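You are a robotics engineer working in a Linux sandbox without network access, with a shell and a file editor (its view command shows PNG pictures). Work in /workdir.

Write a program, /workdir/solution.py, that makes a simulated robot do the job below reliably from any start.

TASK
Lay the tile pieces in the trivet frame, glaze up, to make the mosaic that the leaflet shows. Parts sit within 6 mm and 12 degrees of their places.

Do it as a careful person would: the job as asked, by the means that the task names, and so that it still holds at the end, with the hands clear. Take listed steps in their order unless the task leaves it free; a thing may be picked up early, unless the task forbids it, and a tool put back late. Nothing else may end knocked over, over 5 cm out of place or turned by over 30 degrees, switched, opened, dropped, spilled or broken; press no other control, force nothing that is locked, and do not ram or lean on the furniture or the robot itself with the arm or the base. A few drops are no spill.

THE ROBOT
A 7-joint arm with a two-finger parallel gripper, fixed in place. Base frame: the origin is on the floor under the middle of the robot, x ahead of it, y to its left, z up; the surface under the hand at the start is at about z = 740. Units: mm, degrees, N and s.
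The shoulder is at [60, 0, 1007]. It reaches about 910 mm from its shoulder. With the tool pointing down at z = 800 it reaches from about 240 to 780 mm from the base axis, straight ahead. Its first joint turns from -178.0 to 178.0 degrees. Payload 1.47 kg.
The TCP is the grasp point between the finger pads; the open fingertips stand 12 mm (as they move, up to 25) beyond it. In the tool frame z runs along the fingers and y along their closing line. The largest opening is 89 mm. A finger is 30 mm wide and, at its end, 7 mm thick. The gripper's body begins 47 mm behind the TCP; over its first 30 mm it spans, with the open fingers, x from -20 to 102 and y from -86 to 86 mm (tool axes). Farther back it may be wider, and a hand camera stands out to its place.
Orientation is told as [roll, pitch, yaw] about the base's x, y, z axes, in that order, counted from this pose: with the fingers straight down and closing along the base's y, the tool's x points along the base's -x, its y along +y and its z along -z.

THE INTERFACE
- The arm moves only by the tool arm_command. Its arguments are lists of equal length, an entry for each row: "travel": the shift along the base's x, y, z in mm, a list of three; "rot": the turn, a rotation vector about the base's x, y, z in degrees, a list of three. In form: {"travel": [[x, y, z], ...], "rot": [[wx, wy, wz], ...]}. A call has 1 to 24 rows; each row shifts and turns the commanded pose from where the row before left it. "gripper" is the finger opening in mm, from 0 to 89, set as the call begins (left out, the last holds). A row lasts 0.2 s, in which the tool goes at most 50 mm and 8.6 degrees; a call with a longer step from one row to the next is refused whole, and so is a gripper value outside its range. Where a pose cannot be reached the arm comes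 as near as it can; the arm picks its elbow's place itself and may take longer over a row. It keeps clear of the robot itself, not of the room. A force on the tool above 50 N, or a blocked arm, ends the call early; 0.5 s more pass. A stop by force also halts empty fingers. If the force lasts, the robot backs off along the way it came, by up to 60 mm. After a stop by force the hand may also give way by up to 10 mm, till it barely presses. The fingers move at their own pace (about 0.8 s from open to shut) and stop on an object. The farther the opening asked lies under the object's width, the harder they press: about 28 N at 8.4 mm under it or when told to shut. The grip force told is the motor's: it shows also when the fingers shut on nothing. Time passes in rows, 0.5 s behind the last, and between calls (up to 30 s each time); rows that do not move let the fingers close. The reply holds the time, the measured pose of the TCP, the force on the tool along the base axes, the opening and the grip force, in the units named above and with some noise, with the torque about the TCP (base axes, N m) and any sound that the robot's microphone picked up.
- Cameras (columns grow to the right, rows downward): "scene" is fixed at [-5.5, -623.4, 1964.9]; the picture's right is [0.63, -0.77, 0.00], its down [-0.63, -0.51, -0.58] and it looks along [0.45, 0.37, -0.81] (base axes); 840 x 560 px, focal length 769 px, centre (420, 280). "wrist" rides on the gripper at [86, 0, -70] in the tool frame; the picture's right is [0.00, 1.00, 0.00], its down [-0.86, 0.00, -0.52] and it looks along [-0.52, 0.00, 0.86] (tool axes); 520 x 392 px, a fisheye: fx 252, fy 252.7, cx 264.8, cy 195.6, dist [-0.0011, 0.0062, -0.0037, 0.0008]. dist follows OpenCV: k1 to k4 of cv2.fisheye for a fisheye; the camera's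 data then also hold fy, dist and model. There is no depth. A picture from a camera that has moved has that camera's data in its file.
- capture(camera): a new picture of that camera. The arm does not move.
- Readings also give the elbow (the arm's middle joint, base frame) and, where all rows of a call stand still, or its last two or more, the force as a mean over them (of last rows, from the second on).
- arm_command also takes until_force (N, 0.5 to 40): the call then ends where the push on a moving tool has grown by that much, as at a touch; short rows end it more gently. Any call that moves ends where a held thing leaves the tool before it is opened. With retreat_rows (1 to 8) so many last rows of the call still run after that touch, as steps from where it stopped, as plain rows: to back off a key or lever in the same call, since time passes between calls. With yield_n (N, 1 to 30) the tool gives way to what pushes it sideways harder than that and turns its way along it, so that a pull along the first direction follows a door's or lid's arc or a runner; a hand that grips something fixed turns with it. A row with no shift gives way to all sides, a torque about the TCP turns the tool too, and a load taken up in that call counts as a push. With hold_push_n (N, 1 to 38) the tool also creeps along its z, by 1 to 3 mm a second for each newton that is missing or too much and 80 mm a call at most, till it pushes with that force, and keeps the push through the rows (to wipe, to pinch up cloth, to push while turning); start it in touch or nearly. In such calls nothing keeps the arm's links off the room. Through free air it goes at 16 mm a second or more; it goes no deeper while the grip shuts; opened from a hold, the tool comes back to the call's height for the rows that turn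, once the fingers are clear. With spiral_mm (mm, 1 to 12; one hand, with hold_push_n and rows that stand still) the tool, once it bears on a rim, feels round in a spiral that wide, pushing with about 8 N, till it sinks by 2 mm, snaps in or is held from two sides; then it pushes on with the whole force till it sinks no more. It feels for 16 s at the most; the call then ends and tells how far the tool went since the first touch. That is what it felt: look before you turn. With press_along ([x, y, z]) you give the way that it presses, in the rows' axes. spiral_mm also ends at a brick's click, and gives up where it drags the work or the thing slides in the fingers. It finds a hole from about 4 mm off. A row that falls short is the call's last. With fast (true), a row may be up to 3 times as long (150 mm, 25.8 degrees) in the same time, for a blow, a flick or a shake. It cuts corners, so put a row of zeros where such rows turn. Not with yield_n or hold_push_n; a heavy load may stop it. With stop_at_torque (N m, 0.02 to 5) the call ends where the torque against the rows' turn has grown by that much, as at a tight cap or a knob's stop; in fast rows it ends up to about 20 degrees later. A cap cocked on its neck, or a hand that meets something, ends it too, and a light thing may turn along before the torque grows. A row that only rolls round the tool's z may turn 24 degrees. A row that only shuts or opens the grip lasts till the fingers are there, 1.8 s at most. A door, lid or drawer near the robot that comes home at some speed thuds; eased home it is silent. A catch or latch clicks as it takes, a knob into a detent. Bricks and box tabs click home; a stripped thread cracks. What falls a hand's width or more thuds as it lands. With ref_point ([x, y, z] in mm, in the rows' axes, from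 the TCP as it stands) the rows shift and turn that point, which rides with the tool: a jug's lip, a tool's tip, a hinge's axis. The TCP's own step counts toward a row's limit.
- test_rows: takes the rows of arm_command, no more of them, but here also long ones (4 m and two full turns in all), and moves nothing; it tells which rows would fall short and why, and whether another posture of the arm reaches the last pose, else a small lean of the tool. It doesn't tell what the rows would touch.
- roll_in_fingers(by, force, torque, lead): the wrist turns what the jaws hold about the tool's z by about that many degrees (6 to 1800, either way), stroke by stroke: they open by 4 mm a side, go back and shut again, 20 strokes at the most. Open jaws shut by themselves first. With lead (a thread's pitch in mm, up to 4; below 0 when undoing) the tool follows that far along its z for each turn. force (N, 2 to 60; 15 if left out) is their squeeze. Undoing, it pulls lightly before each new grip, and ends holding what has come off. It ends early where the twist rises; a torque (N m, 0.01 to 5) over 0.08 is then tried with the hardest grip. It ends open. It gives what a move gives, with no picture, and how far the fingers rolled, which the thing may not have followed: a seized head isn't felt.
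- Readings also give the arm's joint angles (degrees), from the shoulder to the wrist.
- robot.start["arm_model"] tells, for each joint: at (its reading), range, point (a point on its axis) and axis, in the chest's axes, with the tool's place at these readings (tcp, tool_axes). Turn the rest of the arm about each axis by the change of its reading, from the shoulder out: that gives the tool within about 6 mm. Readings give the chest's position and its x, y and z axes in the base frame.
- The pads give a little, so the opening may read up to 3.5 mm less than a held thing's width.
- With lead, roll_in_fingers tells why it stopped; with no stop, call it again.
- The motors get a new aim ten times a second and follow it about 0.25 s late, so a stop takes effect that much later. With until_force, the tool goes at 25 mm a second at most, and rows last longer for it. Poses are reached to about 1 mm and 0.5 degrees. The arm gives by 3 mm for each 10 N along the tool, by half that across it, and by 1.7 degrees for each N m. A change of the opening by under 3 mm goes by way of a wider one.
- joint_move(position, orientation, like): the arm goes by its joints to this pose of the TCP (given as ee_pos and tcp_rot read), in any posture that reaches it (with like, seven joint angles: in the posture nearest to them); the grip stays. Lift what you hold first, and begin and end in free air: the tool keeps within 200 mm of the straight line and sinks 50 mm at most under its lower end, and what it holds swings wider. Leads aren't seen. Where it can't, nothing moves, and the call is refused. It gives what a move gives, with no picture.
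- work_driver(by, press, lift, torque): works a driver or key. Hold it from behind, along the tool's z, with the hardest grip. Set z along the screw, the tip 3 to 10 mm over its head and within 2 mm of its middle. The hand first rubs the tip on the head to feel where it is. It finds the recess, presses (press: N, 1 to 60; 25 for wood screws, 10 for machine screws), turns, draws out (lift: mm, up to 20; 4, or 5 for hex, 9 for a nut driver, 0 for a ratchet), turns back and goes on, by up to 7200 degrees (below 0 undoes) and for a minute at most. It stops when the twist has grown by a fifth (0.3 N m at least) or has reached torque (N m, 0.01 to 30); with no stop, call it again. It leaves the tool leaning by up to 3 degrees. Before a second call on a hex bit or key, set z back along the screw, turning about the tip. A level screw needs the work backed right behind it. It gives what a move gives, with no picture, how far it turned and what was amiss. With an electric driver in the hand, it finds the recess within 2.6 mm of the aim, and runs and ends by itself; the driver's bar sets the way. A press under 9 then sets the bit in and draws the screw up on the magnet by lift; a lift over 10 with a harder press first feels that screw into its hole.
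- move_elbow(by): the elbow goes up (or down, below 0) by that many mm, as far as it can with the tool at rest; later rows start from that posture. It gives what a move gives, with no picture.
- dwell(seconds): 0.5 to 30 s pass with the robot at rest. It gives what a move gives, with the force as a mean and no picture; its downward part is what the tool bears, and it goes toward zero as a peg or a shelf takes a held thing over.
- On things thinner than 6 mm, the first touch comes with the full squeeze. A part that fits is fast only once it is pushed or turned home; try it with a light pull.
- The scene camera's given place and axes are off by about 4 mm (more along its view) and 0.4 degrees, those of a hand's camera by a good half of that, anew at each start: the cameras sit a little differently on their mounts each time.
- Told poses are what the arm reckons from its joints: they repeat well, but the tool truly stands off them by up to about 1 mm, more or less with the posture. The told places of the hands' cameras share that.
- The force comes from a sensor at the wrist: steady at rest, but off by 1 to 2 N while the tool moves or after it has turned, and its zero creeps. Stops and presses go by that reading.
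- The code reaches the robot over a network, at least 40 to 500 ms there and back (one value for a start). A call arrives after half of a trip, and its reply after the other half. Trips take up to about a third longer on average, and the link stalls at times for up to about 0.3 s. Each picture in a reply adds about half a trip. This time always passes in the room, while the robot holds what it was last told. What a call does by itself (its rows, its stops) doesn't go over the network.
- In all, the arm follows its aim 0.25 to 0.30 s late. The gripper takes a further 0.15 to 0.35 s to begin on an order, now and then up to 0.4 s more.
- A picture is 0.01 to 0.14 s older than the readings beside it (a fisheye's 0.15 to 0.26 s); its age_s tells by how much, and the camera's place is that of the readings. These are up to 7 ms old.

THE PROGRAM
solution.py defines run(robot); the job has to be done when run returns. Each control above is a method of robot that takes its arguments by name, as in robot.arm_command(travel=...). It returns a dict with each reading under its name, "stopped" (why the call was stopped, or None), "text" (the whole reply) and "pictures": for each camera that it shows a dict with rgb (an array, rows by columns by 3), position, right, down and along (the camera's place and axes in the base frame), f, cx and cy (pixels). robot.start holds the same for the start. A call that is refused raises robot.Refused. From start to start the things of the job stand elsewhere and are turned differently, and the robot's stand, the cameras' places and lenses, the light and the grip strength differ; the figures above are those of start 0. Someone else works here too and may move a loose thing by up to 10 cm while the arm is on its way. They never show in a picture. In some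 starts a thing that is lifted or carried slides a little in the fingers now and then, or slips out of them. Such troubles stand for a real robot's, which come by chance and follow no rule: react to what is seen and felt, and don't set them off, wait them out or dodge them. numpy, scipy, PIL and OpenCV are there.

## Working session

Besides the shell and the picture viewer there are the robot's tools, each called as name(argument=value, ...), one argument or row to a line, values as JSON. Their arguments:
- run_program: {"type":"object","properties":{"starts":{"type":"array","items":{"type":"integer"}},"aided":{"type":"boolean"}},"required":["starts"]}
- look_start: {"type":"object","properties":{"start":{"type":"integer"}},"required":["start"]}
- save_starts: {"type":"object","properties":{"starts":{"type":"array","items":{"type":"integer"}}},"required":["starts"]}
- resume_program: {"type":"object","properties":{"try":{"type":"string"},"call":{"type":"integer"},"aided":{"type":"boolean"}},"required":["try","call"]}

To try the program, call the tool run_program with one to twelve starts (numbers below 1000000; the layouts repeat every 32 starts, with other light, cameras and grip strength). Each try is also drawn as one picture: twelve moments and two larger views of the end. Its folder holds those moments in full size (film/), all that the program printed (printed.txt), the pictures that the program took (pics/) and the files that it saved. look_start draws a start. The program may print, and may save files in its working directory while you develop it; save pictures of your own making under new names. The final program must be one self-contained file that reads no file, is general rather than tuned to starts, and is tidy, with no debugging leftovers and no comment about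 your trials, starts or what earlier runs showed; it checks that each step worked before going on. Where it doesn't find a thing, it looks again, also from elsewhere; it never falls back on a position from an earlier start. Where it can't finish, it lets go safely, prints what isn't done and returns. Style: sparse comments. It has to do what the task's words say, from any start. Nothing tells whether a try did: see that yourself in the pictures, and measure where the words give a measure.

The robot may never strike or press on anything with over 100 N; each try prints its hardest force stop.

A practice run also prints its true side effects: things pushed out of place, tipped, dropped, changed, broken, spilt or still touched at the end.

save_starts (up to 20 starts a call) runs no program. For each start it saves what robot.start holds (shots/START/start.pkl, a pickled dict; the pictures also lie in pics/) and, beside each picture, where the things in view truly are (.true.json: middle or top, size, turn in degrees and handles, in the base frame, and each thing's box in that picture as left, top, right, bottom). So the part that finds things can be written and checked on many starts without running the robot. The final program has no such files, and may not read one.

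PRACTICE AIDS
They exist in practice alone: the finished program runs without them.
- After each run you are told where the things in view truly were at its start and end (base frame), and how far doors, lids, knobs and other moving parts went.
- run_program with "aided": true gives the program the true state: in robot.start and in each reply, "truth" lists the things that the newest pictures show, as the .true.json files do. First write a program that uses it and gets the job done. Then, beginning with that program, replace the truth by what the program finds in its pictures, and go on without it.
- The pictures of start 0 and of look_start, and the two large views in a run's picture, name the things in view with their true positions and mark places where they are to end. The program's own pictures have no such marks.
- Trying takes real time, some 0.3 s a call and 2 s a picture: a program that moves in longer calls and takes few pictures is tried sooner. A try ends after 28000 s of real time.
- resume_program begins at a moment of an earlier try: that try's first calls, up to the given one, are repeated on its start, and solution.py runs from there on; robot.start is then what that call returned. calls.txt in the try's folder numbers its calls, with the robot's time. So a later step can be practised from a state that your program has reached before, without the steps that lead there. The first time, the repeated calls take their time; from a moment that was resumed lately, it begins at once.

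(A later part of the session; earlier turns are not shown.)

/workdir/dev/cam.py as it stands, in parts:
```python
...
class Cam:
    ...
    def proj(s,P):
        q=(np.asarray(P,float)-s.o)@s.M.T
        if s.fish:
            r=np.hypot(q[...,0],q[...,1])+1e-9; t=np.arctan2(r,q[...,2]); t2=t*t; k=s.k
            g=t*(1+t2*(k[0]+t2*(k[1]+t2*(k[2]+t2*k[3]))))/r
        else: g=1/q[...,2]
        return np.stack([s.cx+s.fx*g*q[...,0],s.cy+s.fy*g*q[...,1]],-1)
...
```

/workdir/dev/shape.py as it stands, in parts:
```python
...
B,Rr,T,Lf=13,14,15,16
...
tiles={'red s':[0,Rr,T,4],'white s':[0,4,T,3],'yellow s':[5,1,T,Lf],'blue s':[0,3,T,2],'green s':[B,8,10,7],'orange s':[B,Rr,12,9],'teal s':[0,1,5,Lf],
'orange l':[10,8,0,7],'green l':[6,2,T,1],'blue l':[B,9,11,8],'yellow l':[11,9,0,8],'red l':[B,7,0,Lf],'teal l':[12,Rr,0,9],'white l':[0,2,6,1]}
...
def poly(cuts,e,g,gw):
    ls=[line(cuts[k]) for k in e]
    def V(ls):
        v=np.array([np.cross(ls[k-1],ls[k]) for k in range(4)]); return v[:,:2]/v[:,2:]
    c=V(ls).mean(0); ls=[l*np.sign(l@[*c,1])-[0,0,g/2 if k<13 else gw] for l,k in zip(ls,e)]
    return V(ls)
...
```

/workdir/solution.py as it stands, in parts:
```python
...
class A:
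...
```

View /workdir/out/a.png

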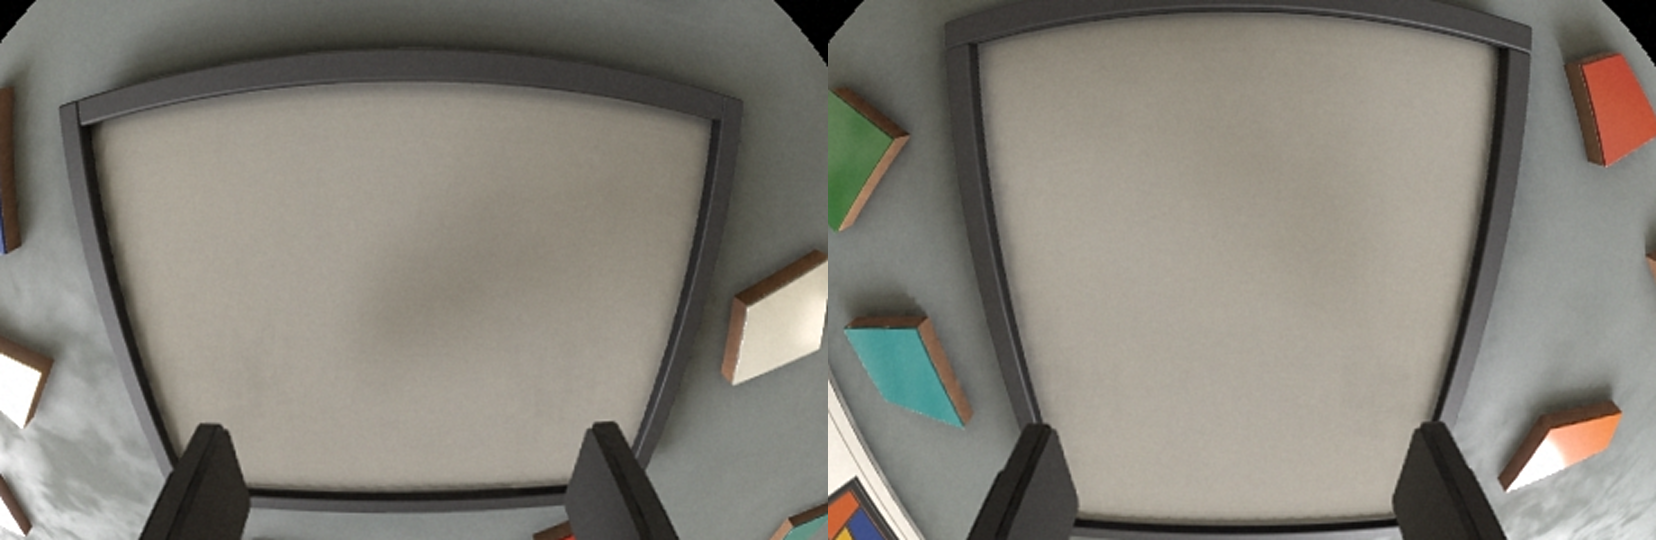

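```bash
cd /workdir; cat > dev/stats.py <<'E'
import pickle,cv2,numpy as np,sys,json
sys.path.insert(0,'dev'); from cam import *; from shape import *
names=list(tiles); acc={}
for s in range(20):
    st=pickle.load(open(f'shots/{s}/start.pkl','rb')); T=[t for t in json.load(open(f'shots/{s}/pics/000_scene.true.json'))['things'] if 'tile' in t['name']]
    c=Cam(st['pictures']['wrist']); tab=np.median(c.rgb[20:220,120:400].reshape(-1,3),0)
    if s<8: print(s,tab,end=' ')
    for n,t in zip(names,T):
        P=np.array(t['centre'])+[0,0,5]; u,v=c.proj(P).round().astype(int); d=P-c.o
        if 30<u<490 and 10<v<225 and np.hypot(*d[:2])<-d[2]*1.0 and np.hypot(u-265,v-196)<260:
            acc.setdefault(n.split()[0],[]).append(c.rgb[v-1:v+2,u-1:u+2].reshape(-1,3).mean(0)/tab)
print()
for k,v in acc.items():
    v=np.array(v); h=cv2.cvtColor(np.float32(v)[None],cv2.COLOR_RGB2HSV)[0]; hh=(h[:,0]+30)%360-30
    print(k,len(v),np.median(v,0).round(2),'hue',np.percentile(hh,[0,50,100]).round(),'sat',np.percentile(h[:,1],[0,10,50,100]).round(2),'val',np.percentile(h[:,2],[0,50,100]).round(2))
for n,e in tiles.items():
    p=poly(cuts,e,2.7,1.35); m=cv2.moments(np.float32(p)); c=np.array([m['m10'],m['m01']])/m['m00']; p=p-c; o=[]
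    for i in range(4):
        a,b=p[i],p[(i+1)%4]; t=(b-a)/np.linalg.norm(b-a); nn=np.array([-t[1],t[0]]); h=(p-a)@nn; k=np.argmax(h); x=p[k]@t
        o.append('dir%4d w%3.0f x%4.0f m%4.0f'%(np.degrees(np.arctan2(nn[1],nn[0]))%180,h[k],x,min(x-a@t,b@t-x)))
    print('%-9s %4d'%(n,m['m00']),' | '.join(o))
E
python3 dev/stats.py
```

```text
0 [149. 152. 147.] 1 [148. 161. 162.] 2 [141. 146. 140.] 3 [127. 134. 136.] 4 [132. 135. 133.] 5 [118. 119. 112.] 6 [167. 168. 160.] 7 [134. 137. 133.] 
orange 18 [1.49 0.81 0.38] hue [21. 23. 26.] sat [0.62 0.69 0.75 0.83] val [1.41 1.49 1.77]
red 12 [1.31 0.57 0.47] hue [ 4.  7. 10.] sat [0.6  0.62 0.65 0.72] val [1.19 1.31 1.49]
teal 14 [0.53 1.07 1.07] hue [180. 182. 184.] sat [0.45 0.47 0.5  0.65] val [0.97 1.07 1.34]
white 14 [1.59 1.53 1.47] hue [20. 26. 31.] sat [0.07 0.07 0.08 0.1 ] val [1.49 1.59 1.84]
yellow 12 [1.57 1.23 0.35] hue [42. 45. 47.] sat [0.74 0.74 0.78 0.9 ] val [1.4  1.57 1.83]
blue 4 [0.55 0.64 1.06] hue [229. 229. 230.] sat [0.47 0.47 0.48 0.48] val [1.04 1.06 1.06]
green 8 [0.55 0.84 0.49] hue [105. 112. 116.] sat [0.39 0.4  0.42 0.44] val [0.76 0.84 1.01]
red s      950 dir 114 w 34 x  -9 m  12 | dir   0 w 34 x  14 m   0 | dir  90 w 36 x  13 m   3 | dir   4 w 34 x -13 m   3
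white s   1266 dir 114 w 44 x   3 m   7 | dir   4 w 37 x -27 m -13 | dir  90 w 53 x  19 m -11 | dir 168 w 32 x   9 m  23
yellow s  1293 dir 121 w 50 x   4 m   5 | dir  14 w 34 x -28 m -10 | dir  90 w 59 x  12 m   0 | dir   0 w 30 x  13 m  19
blue s    1291 dir 114 w 58 x  -3 m  -4 | dir 168 w 31 x  21 m   6 | dir  90 w 61 x   7 m   8 | dir   7 w 32 x -23 m   4
green s   1353 dir  90 w 38 x -20 m   1 | dir 169 w 46 x  18 m  -5 | dir  74 w 36 x  15 m  10 | dir 178 w 45 x  -9 m  12
orange s  1555 dir  90 w 59 x -21 m -14 | dir   0 w 37 x  31 m -11 | dir  72 w 53 x  -2 m   7 | dir  13 w 33 x -15 m  19
teal s    1590 dir 114 w 41 x  24 m  -7 | dir  14 w 45 x -24 m  -8 | dir 121 w 40 x -15 m  12 | dir   0 w 42 x  10 m  19
orange l  1583 dir  74 w 52 x  16 m   5 | dir 169 w 49 x  -2 m  18 | dir 114 w 43 x  -4 m  30 | dir 178 w 54 x -28 m -26
green l   1735 dir 104 w 39 x -26 m  -0 | dir   7 w 58 x  19 m  -7 | dir  90 w 37 x  21 m  10 | dir  14 w 57 x  -8 m  15
blue l    1711 dir  90 w 36 x -22 m   7 | dir  13 w 59 x  -8 m  14 | dir  78 w 37 x  25 m   1 | dir 169 w 60 x   9 m  11
yellow l  1841 dir  78 w 58 x   2 m  21 | dir  13 w 43 x -13 m  20 | dir 114 w 62 x -10 m  13 | dir 169 w 48 x  23 m  -1
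red l     1890 dir  90 w 53 x  21 m  -1 | dir 178 w 45 x  10 m  22 | dir 114 w 47 x  -9 m  23 | dir   0 w 46 x -31 m -21
teal l    1896 dir  72 w 59 x   8 m  18 | dir   0 w 44 x  12 m  20 | dir 114 w 56 x  -4 m  23 | dir  13 w 48 x -27 m -10
white l   1991 dir 114 w 43 x -21 m   8 | dir   7 w 53 x  16 m   7 | dir 104 w 44 x  24 m   0 | dir  14 w 53 x -19 m   0
```

```bash
cd /workdir; cat > dev/gen_mosaic.py <<'E'
import sys; sys.path.insert(0,'dev')
from shape import *
order=['green l','yellow s','red s','white s','blue s','white l','teal s','yellow l','teal l','red l','orange l','orange s','blue l','green s']
def text(cuts,g,gw):
    o='MOSAIC = [\n'
    for n in order:
        p=poly(cuts,tiles[n],g,gw); c,s=n.split()
        o+='    ("%s", "%s", [%s]),\n'%({'l':'large','s':'small'}[s],c,', '.join('(%.1f, %.1f)'%tuple(v) for v in p))
    return o+']\n'
if __name__=='__main__': open('dev/p0_mosaic.py','w').write(text(cuts,2.7,1.35))
E
python3 dev/gen_mosaic.py
cat > dev/p0_head.py <<'E'
"""Lays the tile pieces in the trivet frame, step by step as the leaflet shows.

The hand camera finds the frame, the pieces and whatever stands in the way. Each piece is
gripped by its upper half, measured in the fingers against the frame, lowered into its place
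and checked there. Lengths are in mm, angles in degrees, poses are 4 x 4 matrices.
"""
import cv2
import numpy as np
from scipy.spatial.transform import Rotation

# The leaflet's view from above, about the frame's middle, in the order of its steps.
E
cat > dev/p1_geom.py <<'E'
HUES = {"red": 6, "orange": 23, "yellow": 45, "green": 112, "teal": 182, "blue": 229}
THICK = 10.0
FRAME_OUT, FRAME_IN, FLOOR, RIM = (98.0, 78.0), (90.0, 70.0), 12.0, 17.0
LEAFLET_WIDTH, LEAFLET_HEIGHT, LEAFLET_LEAN = 420.0, 297.0, 30.0

SHOULDER = np.array([60.0, 0.0, 1007.0])
STRETCH, FOLD = 643.0, 250.0
WRIST_BACK, WRIST_SIDE, ROLL_LIMIT = 247.0, 76.0, 158.0
PAD, MAX_OPENING = 15.0, 89.0


# ---------------------------------------------------------------- geometry

def wrap(angle):
    return (angle + 180.0) % 360.0 - 180.0


def unit(v):
    return v / (np.linalg.norm(v, axis=-1, keepdims=True) + 1e-12)


def direction(angle):
    a = np.radians(angle)
    return np.stack([np.cos(a), np.sin(a)], -1)


def bearing(v):
    return np.degrees(np.arctan2(v[..., 1], v[..., 0]))


def rigid(axes, origin):
    T = np.eye(4)
    T[:3, :3], T[:3, 3] = axes, origin
    return T


def flat_pose(x, y, z, yaw):
    c, s = direction(yaw)
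    return rigid([[c, -s, 0], [s, c, 0], [0, 0, 1]], [x, y, z])


def step_pose(d):
    return rigid(Rotation.from_rotvec(d[3:6], degrees=True).as_matrix(), d[:3])


def inv(T):
    return rigid(T[:3, :3].T, -T[:3, :3].T @ T[:3, 3])


def apply(T, points):
    return points @ T[:3, :3].T + T[:3, 3]


def yaw_of(T):
    return float(bearing(T[:2, 0]))


def slope_of(T):
    return float(np.degrees(np.arccos(np.clip(T[2, 2], -1, 1))))


def levelled(T, z):
    return flat_pose(T[0, 3], T[1, 3], z, yaw_of(T))


def apart(A, B):
    return float(np.linalg.norm(A[:2, 3] - B[:2, 3])), abs(wrap(yaw_of(A) - yaw_of(B)))


def at_height(xy, z):
    xy = np.asarray(xy, float)
    return np.concatenate([xy, np.broadcast_to(z, xy.shape[:-1])[..., None]], -1)


def rectangle(x0, x1, y0, y1):
    return np.array([[x0, y0], [x1, y0], [x1, y1], [x0, y1]], float)


def normals_of(outline):
    along = unit(np.roll(outline, -1, 0) - outline)
    return np.stack([along[:, 1], -along[:, 0]], 1)


def along_outline(outline, spacing):
    return np.concatenate([
        np.linspace(a, b, int(np.linalg.norm(b - a) / spacing) + 1, endpoint=False)
        for a, b in zip(outline, np.roll(outline, -1, 0))])


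class Prism:
    """A convex outline between two heights, as half-spaces in the base frame."""

    def __init__(self, T, outline, low, high, grow=0.0):
        sides = normals_of(outline)
        normals = np.vstack([at_height(sides, 0.0), [[0, 0, 1], [0, 0, -1]]])
        limits = np.r_[(sides * outline).sum(1), high, -low] + grow
        self.normals = normals @ T[:3, :3].T
        self.limits = limits + self.normals @ T[:3, 3]

    def gap(self, points):
        return (points @ self.normals.T - self.limits).max(-1)

    def hides(self, eye, points):
        rate = (points - eye) @ self.normals.T
        rate[np.abs(rate) < 1e-9] = 1e-9
        cross = (self.limits - self.normals @ eye) / rate
        enter = np.where(rate < 0, cross, 0.0).max(-1)
        leave = np.where(rate > 0, cross, 1.0).min(-1)
        return enter < leave


def tip_depth(opening):
    """How far the fingertips stand beyond the TCP; they swing on 55 mm links."""
    return np.sqrt(55.0 ** 2 - (opening / 2 - 9.0) ** 2) - 29.8


def azimuth(points):
    return bearing(points[..., :2] - SHOULDER[:2])


def tool_axes(heading, tilt):
    """Heading: where the camera's side points. Tilt: how far the fingers lean that way."""
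    heading, tilt = np.broadcast_arrays(heading, tilt)
    h, t = direction(heading), direction(tilt)
    x = at_height(h * t[..., :1], t[..., 1])
    z = at_height(h * t[..., 1:], -t[..., 0])
    return np.stack([x, np.cross(z, x), z], -1)


def stance(point, roll, tilt):
    """A tool pose as x, y, z, heading, tilt, given by the wrist's roll from straight outward."""
    point = np.asarray(point, float)
    return np.r_[point, azimuth(point) - roll, tilt]


def stance_pose(s):
    return rigid(tool_axes(s[3], s[4]), s[:3])


def raised(s, dz):
    return s + np.array([0, 0, dz, 0, 0])


def between(a, b, mm=40.0, degrees=8.0):
    count = max(np.linalg.norm(b[:3] - a[:3]) / mm, np.linalg.norm(b[3:] - a[3:]) / degrees)
    return np.linspace(a, b, int(count) + 2)[1:]


E
cat > dev/p2_arm.py <<'E'
# ---------------------------------------------------------------- arm

class Arm:
    def __init__(self, robot):
        self.robot = robot
        self.state = robot.start
        self.mount = np.eye(4)
        self.camera_to_tool = inv(camera_pose(robot.start["pictures"]["wrist"])) @ self.pose

    @property
    def pose(self):
        turn = Rotation.from_euler("xyz", self.state["tcp_rot"], degrees=True).as_matrix()
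        return rigid(turn @ np.diag([-1.0, 1.0, -1.0]), self.state["ee_pos"])

    @property
    def stance(self):
        T = self.pose
        near = azimuth(T[:3, 3]) - self.state["joint angles"][6]
        heading = near + wrap(bearing(T[:2, 1]) + 90.0 - near)
        return np.r_[T[:3, 3], heading, np.degrees(np.arcsin(T[2, 0]))]

    @property
    def opening(self):
        return float(self.state["grip_width"])

    def follow(self, poses, rest=0, **options):
        """Goes through the poses, one a row; returns why it was stopped, or None."""
        chain = [self.pose] + list(poses)
        chain += chain[-1:] * rest
        rows = [((b[:3, 3] - a[:3, 3]).tolist(),
                 Rotation.from_matrix(b[:3, :3] @ a[:3, :3].T).as_rotvec(degrees=True).tolist())
                for a, b in zip(chain, chain[1:])]
        for first in range(0, len(rows), 24):
            travel, rot = map(list, zip(*rows[first:first + 24]))
            self.state = self.robot.arm_command(travel=travel, rot=rot, **options)
            if self.state["stopped"]:
                return self.state["stopped"]
        return None

    def go(self, *stances, mm=40.0, **options):
        path = [self.stance]
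        for s in stances:
            path.extend(between(path[-1], s, mm))
        return self.follow([stance_pose(s) for s in path[1:]], **options)

    def shift(self, target, mm=40.0, **options):
        here = self.pose
        turn = Rotation.from_matrix(target[:3, :3] @ here[:3, :3].T).as_rotvec(degrees=True)
        travel = target[:3, 3] - here[:3, 3]
        count = int(max(np.linalg.norm(travel) / mm, np.linalg.norm(turn) / 6.0)) + 1
        poses = [rigid(Rotation.from_rotvec(turn * f, degrees=True).as_matrix() @ here[:3, :3],
                       here[:3, 3] + travel * f) for f in np.arange(1, count + 1) / count]
        return self.follow(poses, **options)

    def rise(self, dz, **options):
        return self.shift(flat_pose(0, 0, dz, 0) @ self.pose, **options)

    def grip(self, opening):
        opening = float(np.clip(opening, 0.0, MAX_OPENING))
        return self.follow([], rest=5, gripper=opening)

    def raise_elbow(self):
        if abs(self.state["joint angles"][2]) > 18.0:
            try:
                self.state = self.robot.move_elbow(by=150)
            except self.robot.Refused:
                pass

    def look(self):
        picture = self.robot.capture(camera="wrist")["pictures"]["wrist"]
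        return View(picture, self.mount, self.camera_to_tool, self.opening)


E
cat > dev/p3_view.py <<'E'
# ---------------------------------------------------------------- pictures

def camera_pose(picture):
    u, _, v = np.linalg.svd(np.array([picture[k] for k in ("right", "down", "along")], float).T)
    return rigid(u @ v, picture["position"])


class View:
    """A picture of the hand camera; mount is the correction of the camera's told pose."""

    def __init__(self, picture, mount, camera_to_tool, opening):
        self.rgb = np.asarray(picture["rgb"], np.float32)
        self.told = camera_pose(picture)
        self.mount = mount
        self.tool = self.told @ camera_to_tool
        self.focal = np.array([picture["f"], picture["fy"]], float)
        self.centre = np.array([picture["cx"], picture["cy"]], float)
        self.dist = np.r_[np.asarray(picture["dist"], float)[::-1], 1.0]
        self.hand = [Prism(self.tool, rectangle(-45, 45, -90, 90), -150, -45)]
        inner, tip = opening / 2, tip_depth(opening)
        for side in (-1, 1):
            for half, near, far, end in ((16, -1, 9, 1), (16, -1, 15, -14), (19, -1, 42, -42)):
                y0, y1 = sorted((side * (inner + near), side * (inner + far)))
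                self.hand.append(Prism(self.tool, rectangle(-half, half, y0, y1), -60, tip + end))

    @property
    def camera(self):
        return self.told @ self.mount

    def project(self, points, camera=None):
        q = apply(inv(self.camera if camera is None else camera), points)
        r = np.hypot(q[..., 0], q[..., 1]) + 1e-9
        angle = np.arctan2(r, q[..., 2])
        scale = angle * np.polyval(self.dist, angle ** 2) / r
        return self.centre + self.focal * q[..., :2] * scale[..., None]

    def on_plane(self, pixels, z):
        q = (pixels - self.centre) / self.focal
        bent = np.linalg.norm(q, axis=-1)
        angle = bent
        for _ in range(4):
            angle = bent / np.polyval(self.dist, angle ** 2)
        camera = self.camera
        rays = at_height(unit(q) * np.sin(angle)[..., None], np.cos(angle)) @ camera[:3, :3].T
        return camera[:3, 3] + rays * ((z - camera[2, 3]) / np.minimum(rays[..., 2:], -0.05))

    def sees(self, points, solids=(), border=5.0):
        pixels = self.project(points)
        size = np.array(self.rgb.shape[1::-1])
        seen = ((pixels > border) & (pixels < size - 1 - border)).all(-1)
        seen &= np.linalg.norm(pixels - self.centre, axis=-1) < 272.0 - border
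        eye = self.camera[:3, 3]
        for solid in [*self.hand, *solids]:
            seen[seen] = ~solid.hides(eye, points[seen])
        return seen

    def sample(self, pixels):
        grid = pixels.reshape(len(pixels), -1, 2).astype(np.float32)
        colours = cv2.remap(self.rgb, grid[..., 0], grid[..., 1], cv2.INTER_LINEAR)
        return colours.reshape(pixels.shape[:-1] + (3,))


E
cat > dev/t_survey.py <<'E'
import pickle
def run(robot):
    arm=Arm(robot); log=[]
    def snap(n):
        p=robot.capture(camera='wrist')['pictures']['wrist']; log.append((n,p,arm.state))
    j=arm.state['joint angles']; arm.raise_elbow(); print(j,arm.state['joint angles'],arm.state['stopped'],arm.state['time'])
    s=np.sign(arm.stance[1])
    for x,y,t in ((470,330,8),(650,330,28),(680,0,28),(650,-330,28),(470,-330,8),(500,0,8)):
        r=arm.go(stance((x,y*s,960),0,t),rest=1); snap('survey')
        if r: print(r)
    T=robot.start['truth']; fr=[t for t in T if 'frame' in t['name']][0]; c=np.array(fr['centre'],float)
    for roll,z in ((0,870),(-110,830),(110,830)):
        p=c.copy(); p[2]=z; s=stance(p,roll,0); s[:2]-=direction(s[3])*30; s[:2]-=unit(s[:2]-SHOULDER[:2])*max(0,np.linalg.norm(s[:2]-SHOULDER[:2])-660)
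        r=arm.go(s,rest=2); snap('frame')
        if r: print(r)
    pickle.dump((robot.start,log),open('log.pkl','wb'))
E
cat dev/p0_head.py dev/p0_mosaic.py dev/p1_geom.py dev/p2_arm.py dev/p3_view.py dev/t_survey.py > solution.py; python3 -c "import solution"
```

```text
(no output)
```

run_program(
  starts=[6,8,13,7,11],
  aided=true,
)

```text
start 6: the program ran to its end; ended at 33 s after 20 calls; force stops 0; side effects: none; picture: runs/007_start6/film.png
truly, at the start (base frame, mm): trivet frame middle [756.0, -20.0, 749.0], turned 173.0 degrees; small tile piece middle [615.0, 194.0, 745.0], turned -4.0 degrees; small tile piece middle [543.0, -280.0, 745.0], turned -90.0 degrees; small tile piece middle [521.0, -110.0, 745.0], turned -173.0 degrees; small tile piece middle [783.0, 206.0, 745.0], turned 104.0 degrees; small tile piece middle [692.0, -146.0, 745.0], turned -174.0 degrees; small tile piece middle [455.0, 62.0, 745.0], turned 81.0 degrees; small tile piece middle [565.0, 341.0, 745.0], turned -163.0 degrees; large tile piece middle [688.0, 253.0, 745.0], turned 59.0 degrees; large tile piece middle [592.0, -9.0, 745.0], turned 154.0 degrees; large tile piece middle [832.0, -257.0, 745.0], turned -38.0 degrees; large tile piece middle [795.0, 131.0, 745.0], turned 73.0 degrees; large tile piece middle [592.0, 89.0, 745.0], turned -53.0 degrees; large tile piece middle [821.0, -346.0, 745.0], turned -85.0 degrees; large tile piece middle [723.0, -279.0, 745.0], turned -120.0 degrees
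truly, at the end (base frame, mm): trivet frame middle [756.0, -20.0, 749.0], turned 173.0 degrees; small tile piece middle [615.0, 194.0, 745.0], turned -4.0 degrees; small tile piece middle [543.0, -280.0, 745.0], turned -90.0 degrees; small tile piece middle [521.0, -110.0, 745.0], turned -173.0 degrees; small tile piece middle [783.0, 206.0, 745.0], turned 104.0 degrees; small tile piece middle [692.0, -146.0, 745.0], turned -174.0 degrees; small tile piece middle [455.0, 62.0, 745.0], turned 81.0 degrees; small tile piece middle [565.0, 341.0, 745.0], turned -163.0 degrees; large tile piece middle [688.0, 253.0, 745.0], turned 59.0 degrees; large tile piece middle [592.0, -9.0, 745.0], turned 154.0 degrees; large tile piece middle [832.0, -257.0, 745.0], turned -38.0 degrees; large tile piece middle [795.0, 131.0, 745.0], turned 73.0 degrees; large tile piece middle [592.0, 89.0, 745.0], turned -53.0 degrees; large tile piece middle [821.0, -346.0, 745.0], turned -85.0 degrees; large tile piece middle [723.0, -279.0, 745.0], turned -120.0 degrees; leaflet middle [974.0, 10.0, 873.0], turned -90.0 degrees
[60.3, -34.5, -22.8, 126.5, -12.7, 86.0, -137.9] [49.4, -32.4, -15.3, 126.7, -8.2, 84.9, -142.8] None 1.1

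start 8: the program ran to its end; ended at 32 s after 20 calls; force stops 0; side effects: none; picture: runs/007_start8/film.png
truly, at the start (base frame, mm): trivet frame middle [625.0, 60.0, 749.0], turned -90.0 degrees; small tile piece middle [471.0, -3.0, 745.0], turned -17.0 degrees; small tile piece middle [656.0, -174.0, 745.0], turned 156.0 degrees; small tile piece middle [563.0, -77.0, 745.0], turned 99.0 degrees; small tile piece middle [721.0, 195.0, 745.0], turned -78.0 degrees; small tile piece middle [673.0, -254.0, 745.0], turned 4.0 degrees; small tile piece middle [622.0, 231.0, 745.0], turned 109.0 degrees; small tile piece middle [455.0, 159.0, 745.0], turned 163.0 degrees; large tile piece middle [569.0, 403.0, 745.0], turned -179.0 degrees; large tile piece middle [368.0, -192.0, 745.0], turned -174.0 degrees; large tile piece middle [770.0, -109.0, 745.0], turned -169.0 degrees; large tile piece middle [739.0, 290.0, 745.0], turned -68.0 degrees; large tile piece middle [753.0, 4.0, 745.0], turned 29.0 degrees; large tile piece middle [795.0, -294.0, 745.0], turned -142.0 degrees; large tile piece middle [581.0, -344.0, 745.0], turned -83.0 degrees
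truly, at the end (base frame, mm): trivet frame middle [625.0, 60.0, 749.0], turned -90.0 degrees; small tile piece middle [471.0, -3.0, 745.0], turned -17.0 degrees; small tile piece middle [656.0, -174.0, 745.0], turned 156.0 degrees; small tile piece middle [563.0, -77.0, 745.0], turned 99.0 degrees; small tile piece middle [721.0, 195.0, 745.0], turned -78.0 degrees; small tile piece middle [673.0, -254.0, 745.0], turned 4.0 degrees; small tile piece middle [622.0, 231.0, 745.0], turned 109.0 degrees; small tile piece middle [455.0, 159.0, 745.0], turned 163.0 degrees; large tile piece middle [569.0, 403.0, 745.0], turned -179.0 degrees; large tile piece middle [368.0, -192.0, 745.0], turned -174.0 degrees; large tile piece middle [770.0, -109.0, 745.0], turned -169.0 degrees; large tile piece middle [739.0, 290.0, 745.0], turned -68.0 degrees; large tile piece middle [753.0, 4.0, 745.0], turned 29.0 degrees; large tile piece middle [581.0, -344.0, 745.0], turned -83.0 degrees; leaflet middle [919.0, 72.0, 873.0], turned -89.0 degrees; spout middle [677.0, 475.0, 826.0], turned 0.0 degrees
[-105.0, -44.3, 61.9, 118.1, 38.2, 87.4, 126.2] [-61.8, -17.8, 36.2, 120.6, 10.8, 74.3, 150.0] None 1.6

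start 13: the program ran to its end; ended at 31 s after 19 calls; force stops 0; side effects: none; picture: runs/007_start13/film.png
truly, at the start (base frame, mm): trivet frame middle [628.0, 64.0, 749.0], turned -92.0 degrees; small tile piece middle [586.0, 228.0, 745.0], turned 84.0 degrees; small tile piece middle [771.0, -32.0, 745.0], turned 103.0 degrees; small tile piece middle [705.0, -103.0, 745.0], turned 135.0 degrees; small tile piece middle [484.0, 222.0, 745.0], turned 57.0 degrees; small tile piece middle [501.0, 74.0, 745.0], turned -72.0 degrees; small tile piece middle [507.0, 380.0, 745.0], turned -177.0 degrees; small tile piece middle [853.0, 324.0, 745.0], turned -99.0 degrees; large tile piece middle [341.0, 365.0, 745.0], turned 78.0 degrees; large tile piece middle [656.0, -348.0, 745.0], turned 38.0 degrees; large tile piece middle [748.0, -187.0, 745.0], turned 71.0 degrees; large tile piece middle [736.0, 342.0, 745.0], turned 17.0 degrees; large tile piece middle [691.0, 215.0, 745.0], turned -146.0 degrees; large tile piece middle [457.0, -19.0, 745.0], turned -40.0 degrees; large tile piece middle [367.0, -46.0, 745.0], turned -154.0 degrees; knurled valve nut middle [515.0, 475.0, 747.0], turned -90.0 degrees
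truly, at the end (base frame, mm): trivet frame middle [628.0, 64.0, 749.0], turned -92.0 degrees; small tile piece middle [586.0, 228.0, 745.0], turned 84.0 degrees; small tile piece middle [771.0, -32.0, 745.0], turned 103.0 degrees; small tile piece middle [705.0, -103.0, 745.0], turned 135.0 degrees; small tile piece middle [484.0, 222.0, 745.0], turned 57.0 degrees; small tile piece middle [501.0, 74.0, 745.0], turned -72.0 degrees; small tile piece middle [507.0, 380.0, 745.0], turned -177.0 degrees; small tile piece middle [853.0, 324.0, 745.0], turned -99.0 degrees; large tile piece middle [341.0, 365.0, 745.0], turned 78.0 degrees; large tile piece middle [656.0, -348.0, 745.0], turned 38.0 degrees; large tile piece middle [748.0, -187.0, 745.0], turned 71.0 degrees; large tile piece middle [736.0, 342.0, 745.0], turned 17.0 degrees; large tile piece middle [691.0, 215.0, 745.0], turned -146.0 degrees; large tile piece middle [457.0, -19.0, 745.0], turned -40.0 degrees; large tile piece middle [367.0, -46.0, 745.0], turned -154.0 degrees; leaflet middle [924.0, 60.0, 873.0], turned -90.0 degrees
[42.9, -12.4, -3.0, 111.2, -0.7, 81.1, -139.9] [42.9, -12.4, -3.0, 111.2, -0.7, 81.1, -139.9] None 0.0

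start 7: the program ran to its end; ended at 37 s after 19 calls; force stops 0; side effects: none; picture: runs/007_start7/film.png
truly, at the start (base frame, mm): trivet frame middle [482.0, -12.0, 749.0], turned 11.0 degrees; small tile piece middle [452.0, 136.0, 745.0], turned 123.0 degrees; small tile piece middle [672.0, -154.0, 745.0], turned -108.0 degrees; small tile piece middle [745.0, 31.0, 745.0], turned -41.0 degrees; small tile piece middle [755.0, 127.0, 745.0], turned 174.0 degrees; small tile piece middle [574.0, -152.0, 745.0], turned -7.0 degrees; small tile piece middle [464.0, 218.0, 745.0], turned -26.0 degrees; small tile piece middle [640.0, -88.0, 745.0], turned -92.0 degrees; large tile piece middle [663.0, 218.0, 745.0], turned 25.0 degrees; large tile piece middle [719.0, -50.0, 745.0], turned 3.0 degrees; large tile piece middle [618.0, -350.0, 745.0], turned 131.0 degrees; large tile piece middle [646.0, 61.0, 745.0], turned -92.0 degrees; large tile piece middle [676.0, 138.0, 745.0], turned 106.0 degrees; large tile piece middle [664.0, -252.0, 745.0], turned 59.0 degrees; large tile piece middle [542.0, -229.0, 745.0], turned -45.0 degrees; spout middle [677.0, 375.0, 826.0], turned 0.0 degrees
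truly, at the end (base frame, mm): trivet frame middle [482.0, -12.0, 749.0], turned 11.0 degrees; small tile piece middle [452.0, 136.0, 745.0], turned 123.0 degrees; small tile piece middle [672.0, -154.0, 745.0], turned -108.0 degrees; small tile piece middle [745.0, 31.0, 745.0], turned -41.0 degrees; small tile piece middle [755.0, 127.0, 745.0], turned 174.0 degrees; small tile piece middle [574.0, -152.0, 745.0], turned -7.0 degrees; small tile piece middle [464.0, 218.0, 745.0], turned -26.0 degrees; small tile piece middle [640.0, -88.0, 745.0], turned -92.0 degrees; large tile piece middle [663.0, 218.0, 745.0], turned 25.0 degrees; large tile piece middle [719.0, -50.0, 745.0], turned 3.0 degrees; large tile piece middle [618.0, -350.0, 745.0], turned 131.0 degrees; large tile piece middle [646.0, 61.0, 745.0], turned -92.0 degrees; large tile piece middle [676.0, 138.0, 745.0], turned 106.0 degrees; large tile piece middle [664.0, -252.0, 745.0], turned 59.0 degrees; large tile piece middle [542.0, -229.0, 745.0], turned -45.0 degrees; knurled valve nut middle [515.0, 375.0, 747.0], turned -90.0 degrees
[30.3, -4.8, 0.3, 103.9, 0.0, 81.0, -149.4] [30.3, -4.8, 0.3, 103.9, 0.0, 81.0, -149.4] None 0.0

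start 11: the program ran to its end; ended at 36 s after 20 calls; force stops 0; side effects: none; picture: runs/007_start11/film.png
truly, at the start (base frame, mm): trivet frame middle [649.0, -33.0, 749.0], turned 3.0 degrees; small tile piece middle [530.0, 318.0, 745.0], turned 157.0 degrees; small tile piece middle [361.0, -133.0, 745.0], turned -90.0 degrees; small tile piece middle [862.0, -251.0, 745.0], turned -24.0 degrees; small tile piece middle [572.0, 154.0, 745.0], turned 150.0 degrees; small tile piece middle [708.0, -363.0, 745.0], turned 55.0 degrees; small tile piece middle [603.0, 258.0, 745.0], turned 102.0 degrees; small tile piece middle [491.0, 42.0, 745.0], turned 156.0 degrees; large tile piece middle [462.0, 309.0, 745.0], turned -88.0 degrees; large tile piece middle [573.0, -175.0, 745.0], turned -145.0 degrees; large tile piece middle [746.0, -202.0, 745.0], turned 94.0 degrees; large tile piece middle [751.0, 277.0, 745.0], turned 27.0 degrees; large tile piece middle [716.0, 185.0, 745.0], turned -13.0 degrees; large tile piece middle [542.0, -308.0, 745.0], turned 167.0 degrees; large tile piece middle [481.0, -135.0, 745.0], turned 62.0 degrees; knurled valve nut middle [515.0, 425.0, 747.0], turned -90.0 degrees
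truly, at the end (base frame, mm): trivet frame middle [649.0, -33.0, 749.0], turned 3.0 degrees; small tile piece middle [530.0, 318.0, 745.0], turned 157.0 degrees; small tile piece middle [361.0, -133.0, 745.0], turned -90.0 degrees; small tile piece middle [862.0, -251.0, 745.0], turned -24.0 degrees; small tile piece middle [572.0, 154.0, 745.0], turned 150.0 degrees; small tile piece middle [708.0, -363.0, 745.0], turned 55.0 degrees; small tile piece middle [603.0, 258.0, 745.0], turned 102.0 degrees; small tile piece middle [491.0, 42.0, 745.0], turned 156.0 degrees; large tile piece middle [462.0, 309.0, 745.0], turned -88.0 degrees; large tile piece middle [573.0, -175.0, 745.0], turned -145.0 degrees; large tile piece middle [746.0, -202.0, 745.0], turned 94.0 degrees; large tile piece middle [751.0, 277.0, 745.0], turned 27.0 degrees; large tile piece middle [716.0, 185.0, 745.0], turned -13.0 degrees; large tile piece middle [542.0, -308.0, 745.0], turned 167.0 degrees; large tile piece middle [481.0, -135.0, 745.0], turned 62.0 degrees; leaflet middle [914.0, 73.0, 873.0], turned -88.0 degrees
[74.7, -31.1, -38.1, 123.7, -18.8, 82.1, -136.5] [46.6, -24.3, -17.2, 124.4, -7.2, 78.9, -147.8] None 1.4
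```

```bash
cd /workdir; cat > dev/lib.py <<'E'
import pickle,sys,glob,json,re
import numpy as np, cv2
def load(parts='p'):
    src=''.join(open(f).read() for f in sorted(glob.glob('/workdir/dev/p[0-9]_*.py')))
    g={'__name__':'sol'}; open('/workdir/out/sol.py','w').write(src); exec(compile(src,'/workdir/out/sol.py','exec'),g); return g
globals().update({k:v for k,v in load().items() if not k.startswith('__')})
class FakeRobot:
    def __init__(s,start): s.start=start
def survey_log(s,run='007'):
    st,log=pickle.load(open(f'/workdir/runs/{run}_start{s}/log.pkl','rb')); arm=Arm(FakeRobot(st))
    return st,arm,[(n,View(p,arm.mount,arm.camera_to_tool,r['grip_width'])) for n,p,r in log]
E
python3 - <<'E'
import sys; sys.path.insert(0,'dev'); from lib import *
out=[]
for s in (6,8,13,11):
    st,arm,V=survey_log(s)
    X,Y=np.meshgrid(np.arange(1050,250,-2.),np.arange(680,-620,-2.),indexing='ij'); P=at_height(np.stack([X,Y],-1),740.)
    L=[]
    for n,v in V[:6]:
        c=v.sample(v.project(P)); m=v.sees(P.reshape(-1,3)).reshape(X.shape); d=P-v.camera[:3,3]; m&=np.hypot(d[...,0],d[...,1])<-d[...,2]*1.5
        c[~m]=np.nan; L.append(c)
    import warnings; warnings.simplefilter('ignore')
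    out.append(np.nan_to_num(np.nanmedian(L,0)).astype(np.uint8))
    if s==8:
        row=[v.rgb.astype(np.uint8).copy() for n,v in V[:3]]
        v=V[0][1]; px=np.stack(np.meshgrid(np.arange(520.),np.arange(392.)),-1); m=v.sees(v.on_plane(px,740.).reshape(-1,3)).reshape(392,520)
        row[0][cv2.morphologyEx(m.astype(np.uint8),cv2.MORPH_GRADIENT,np.ones((2,2)))>0]=(255,0,255)
        row=cv2.resize(np.hstack(row),(1300,327))
cv2.imwrite('out/a.png',np.vstack([np.hstack(out[:2]),np.hstack(out[2:]),row])[...,::-1])
E
```

```text
(no output)
```

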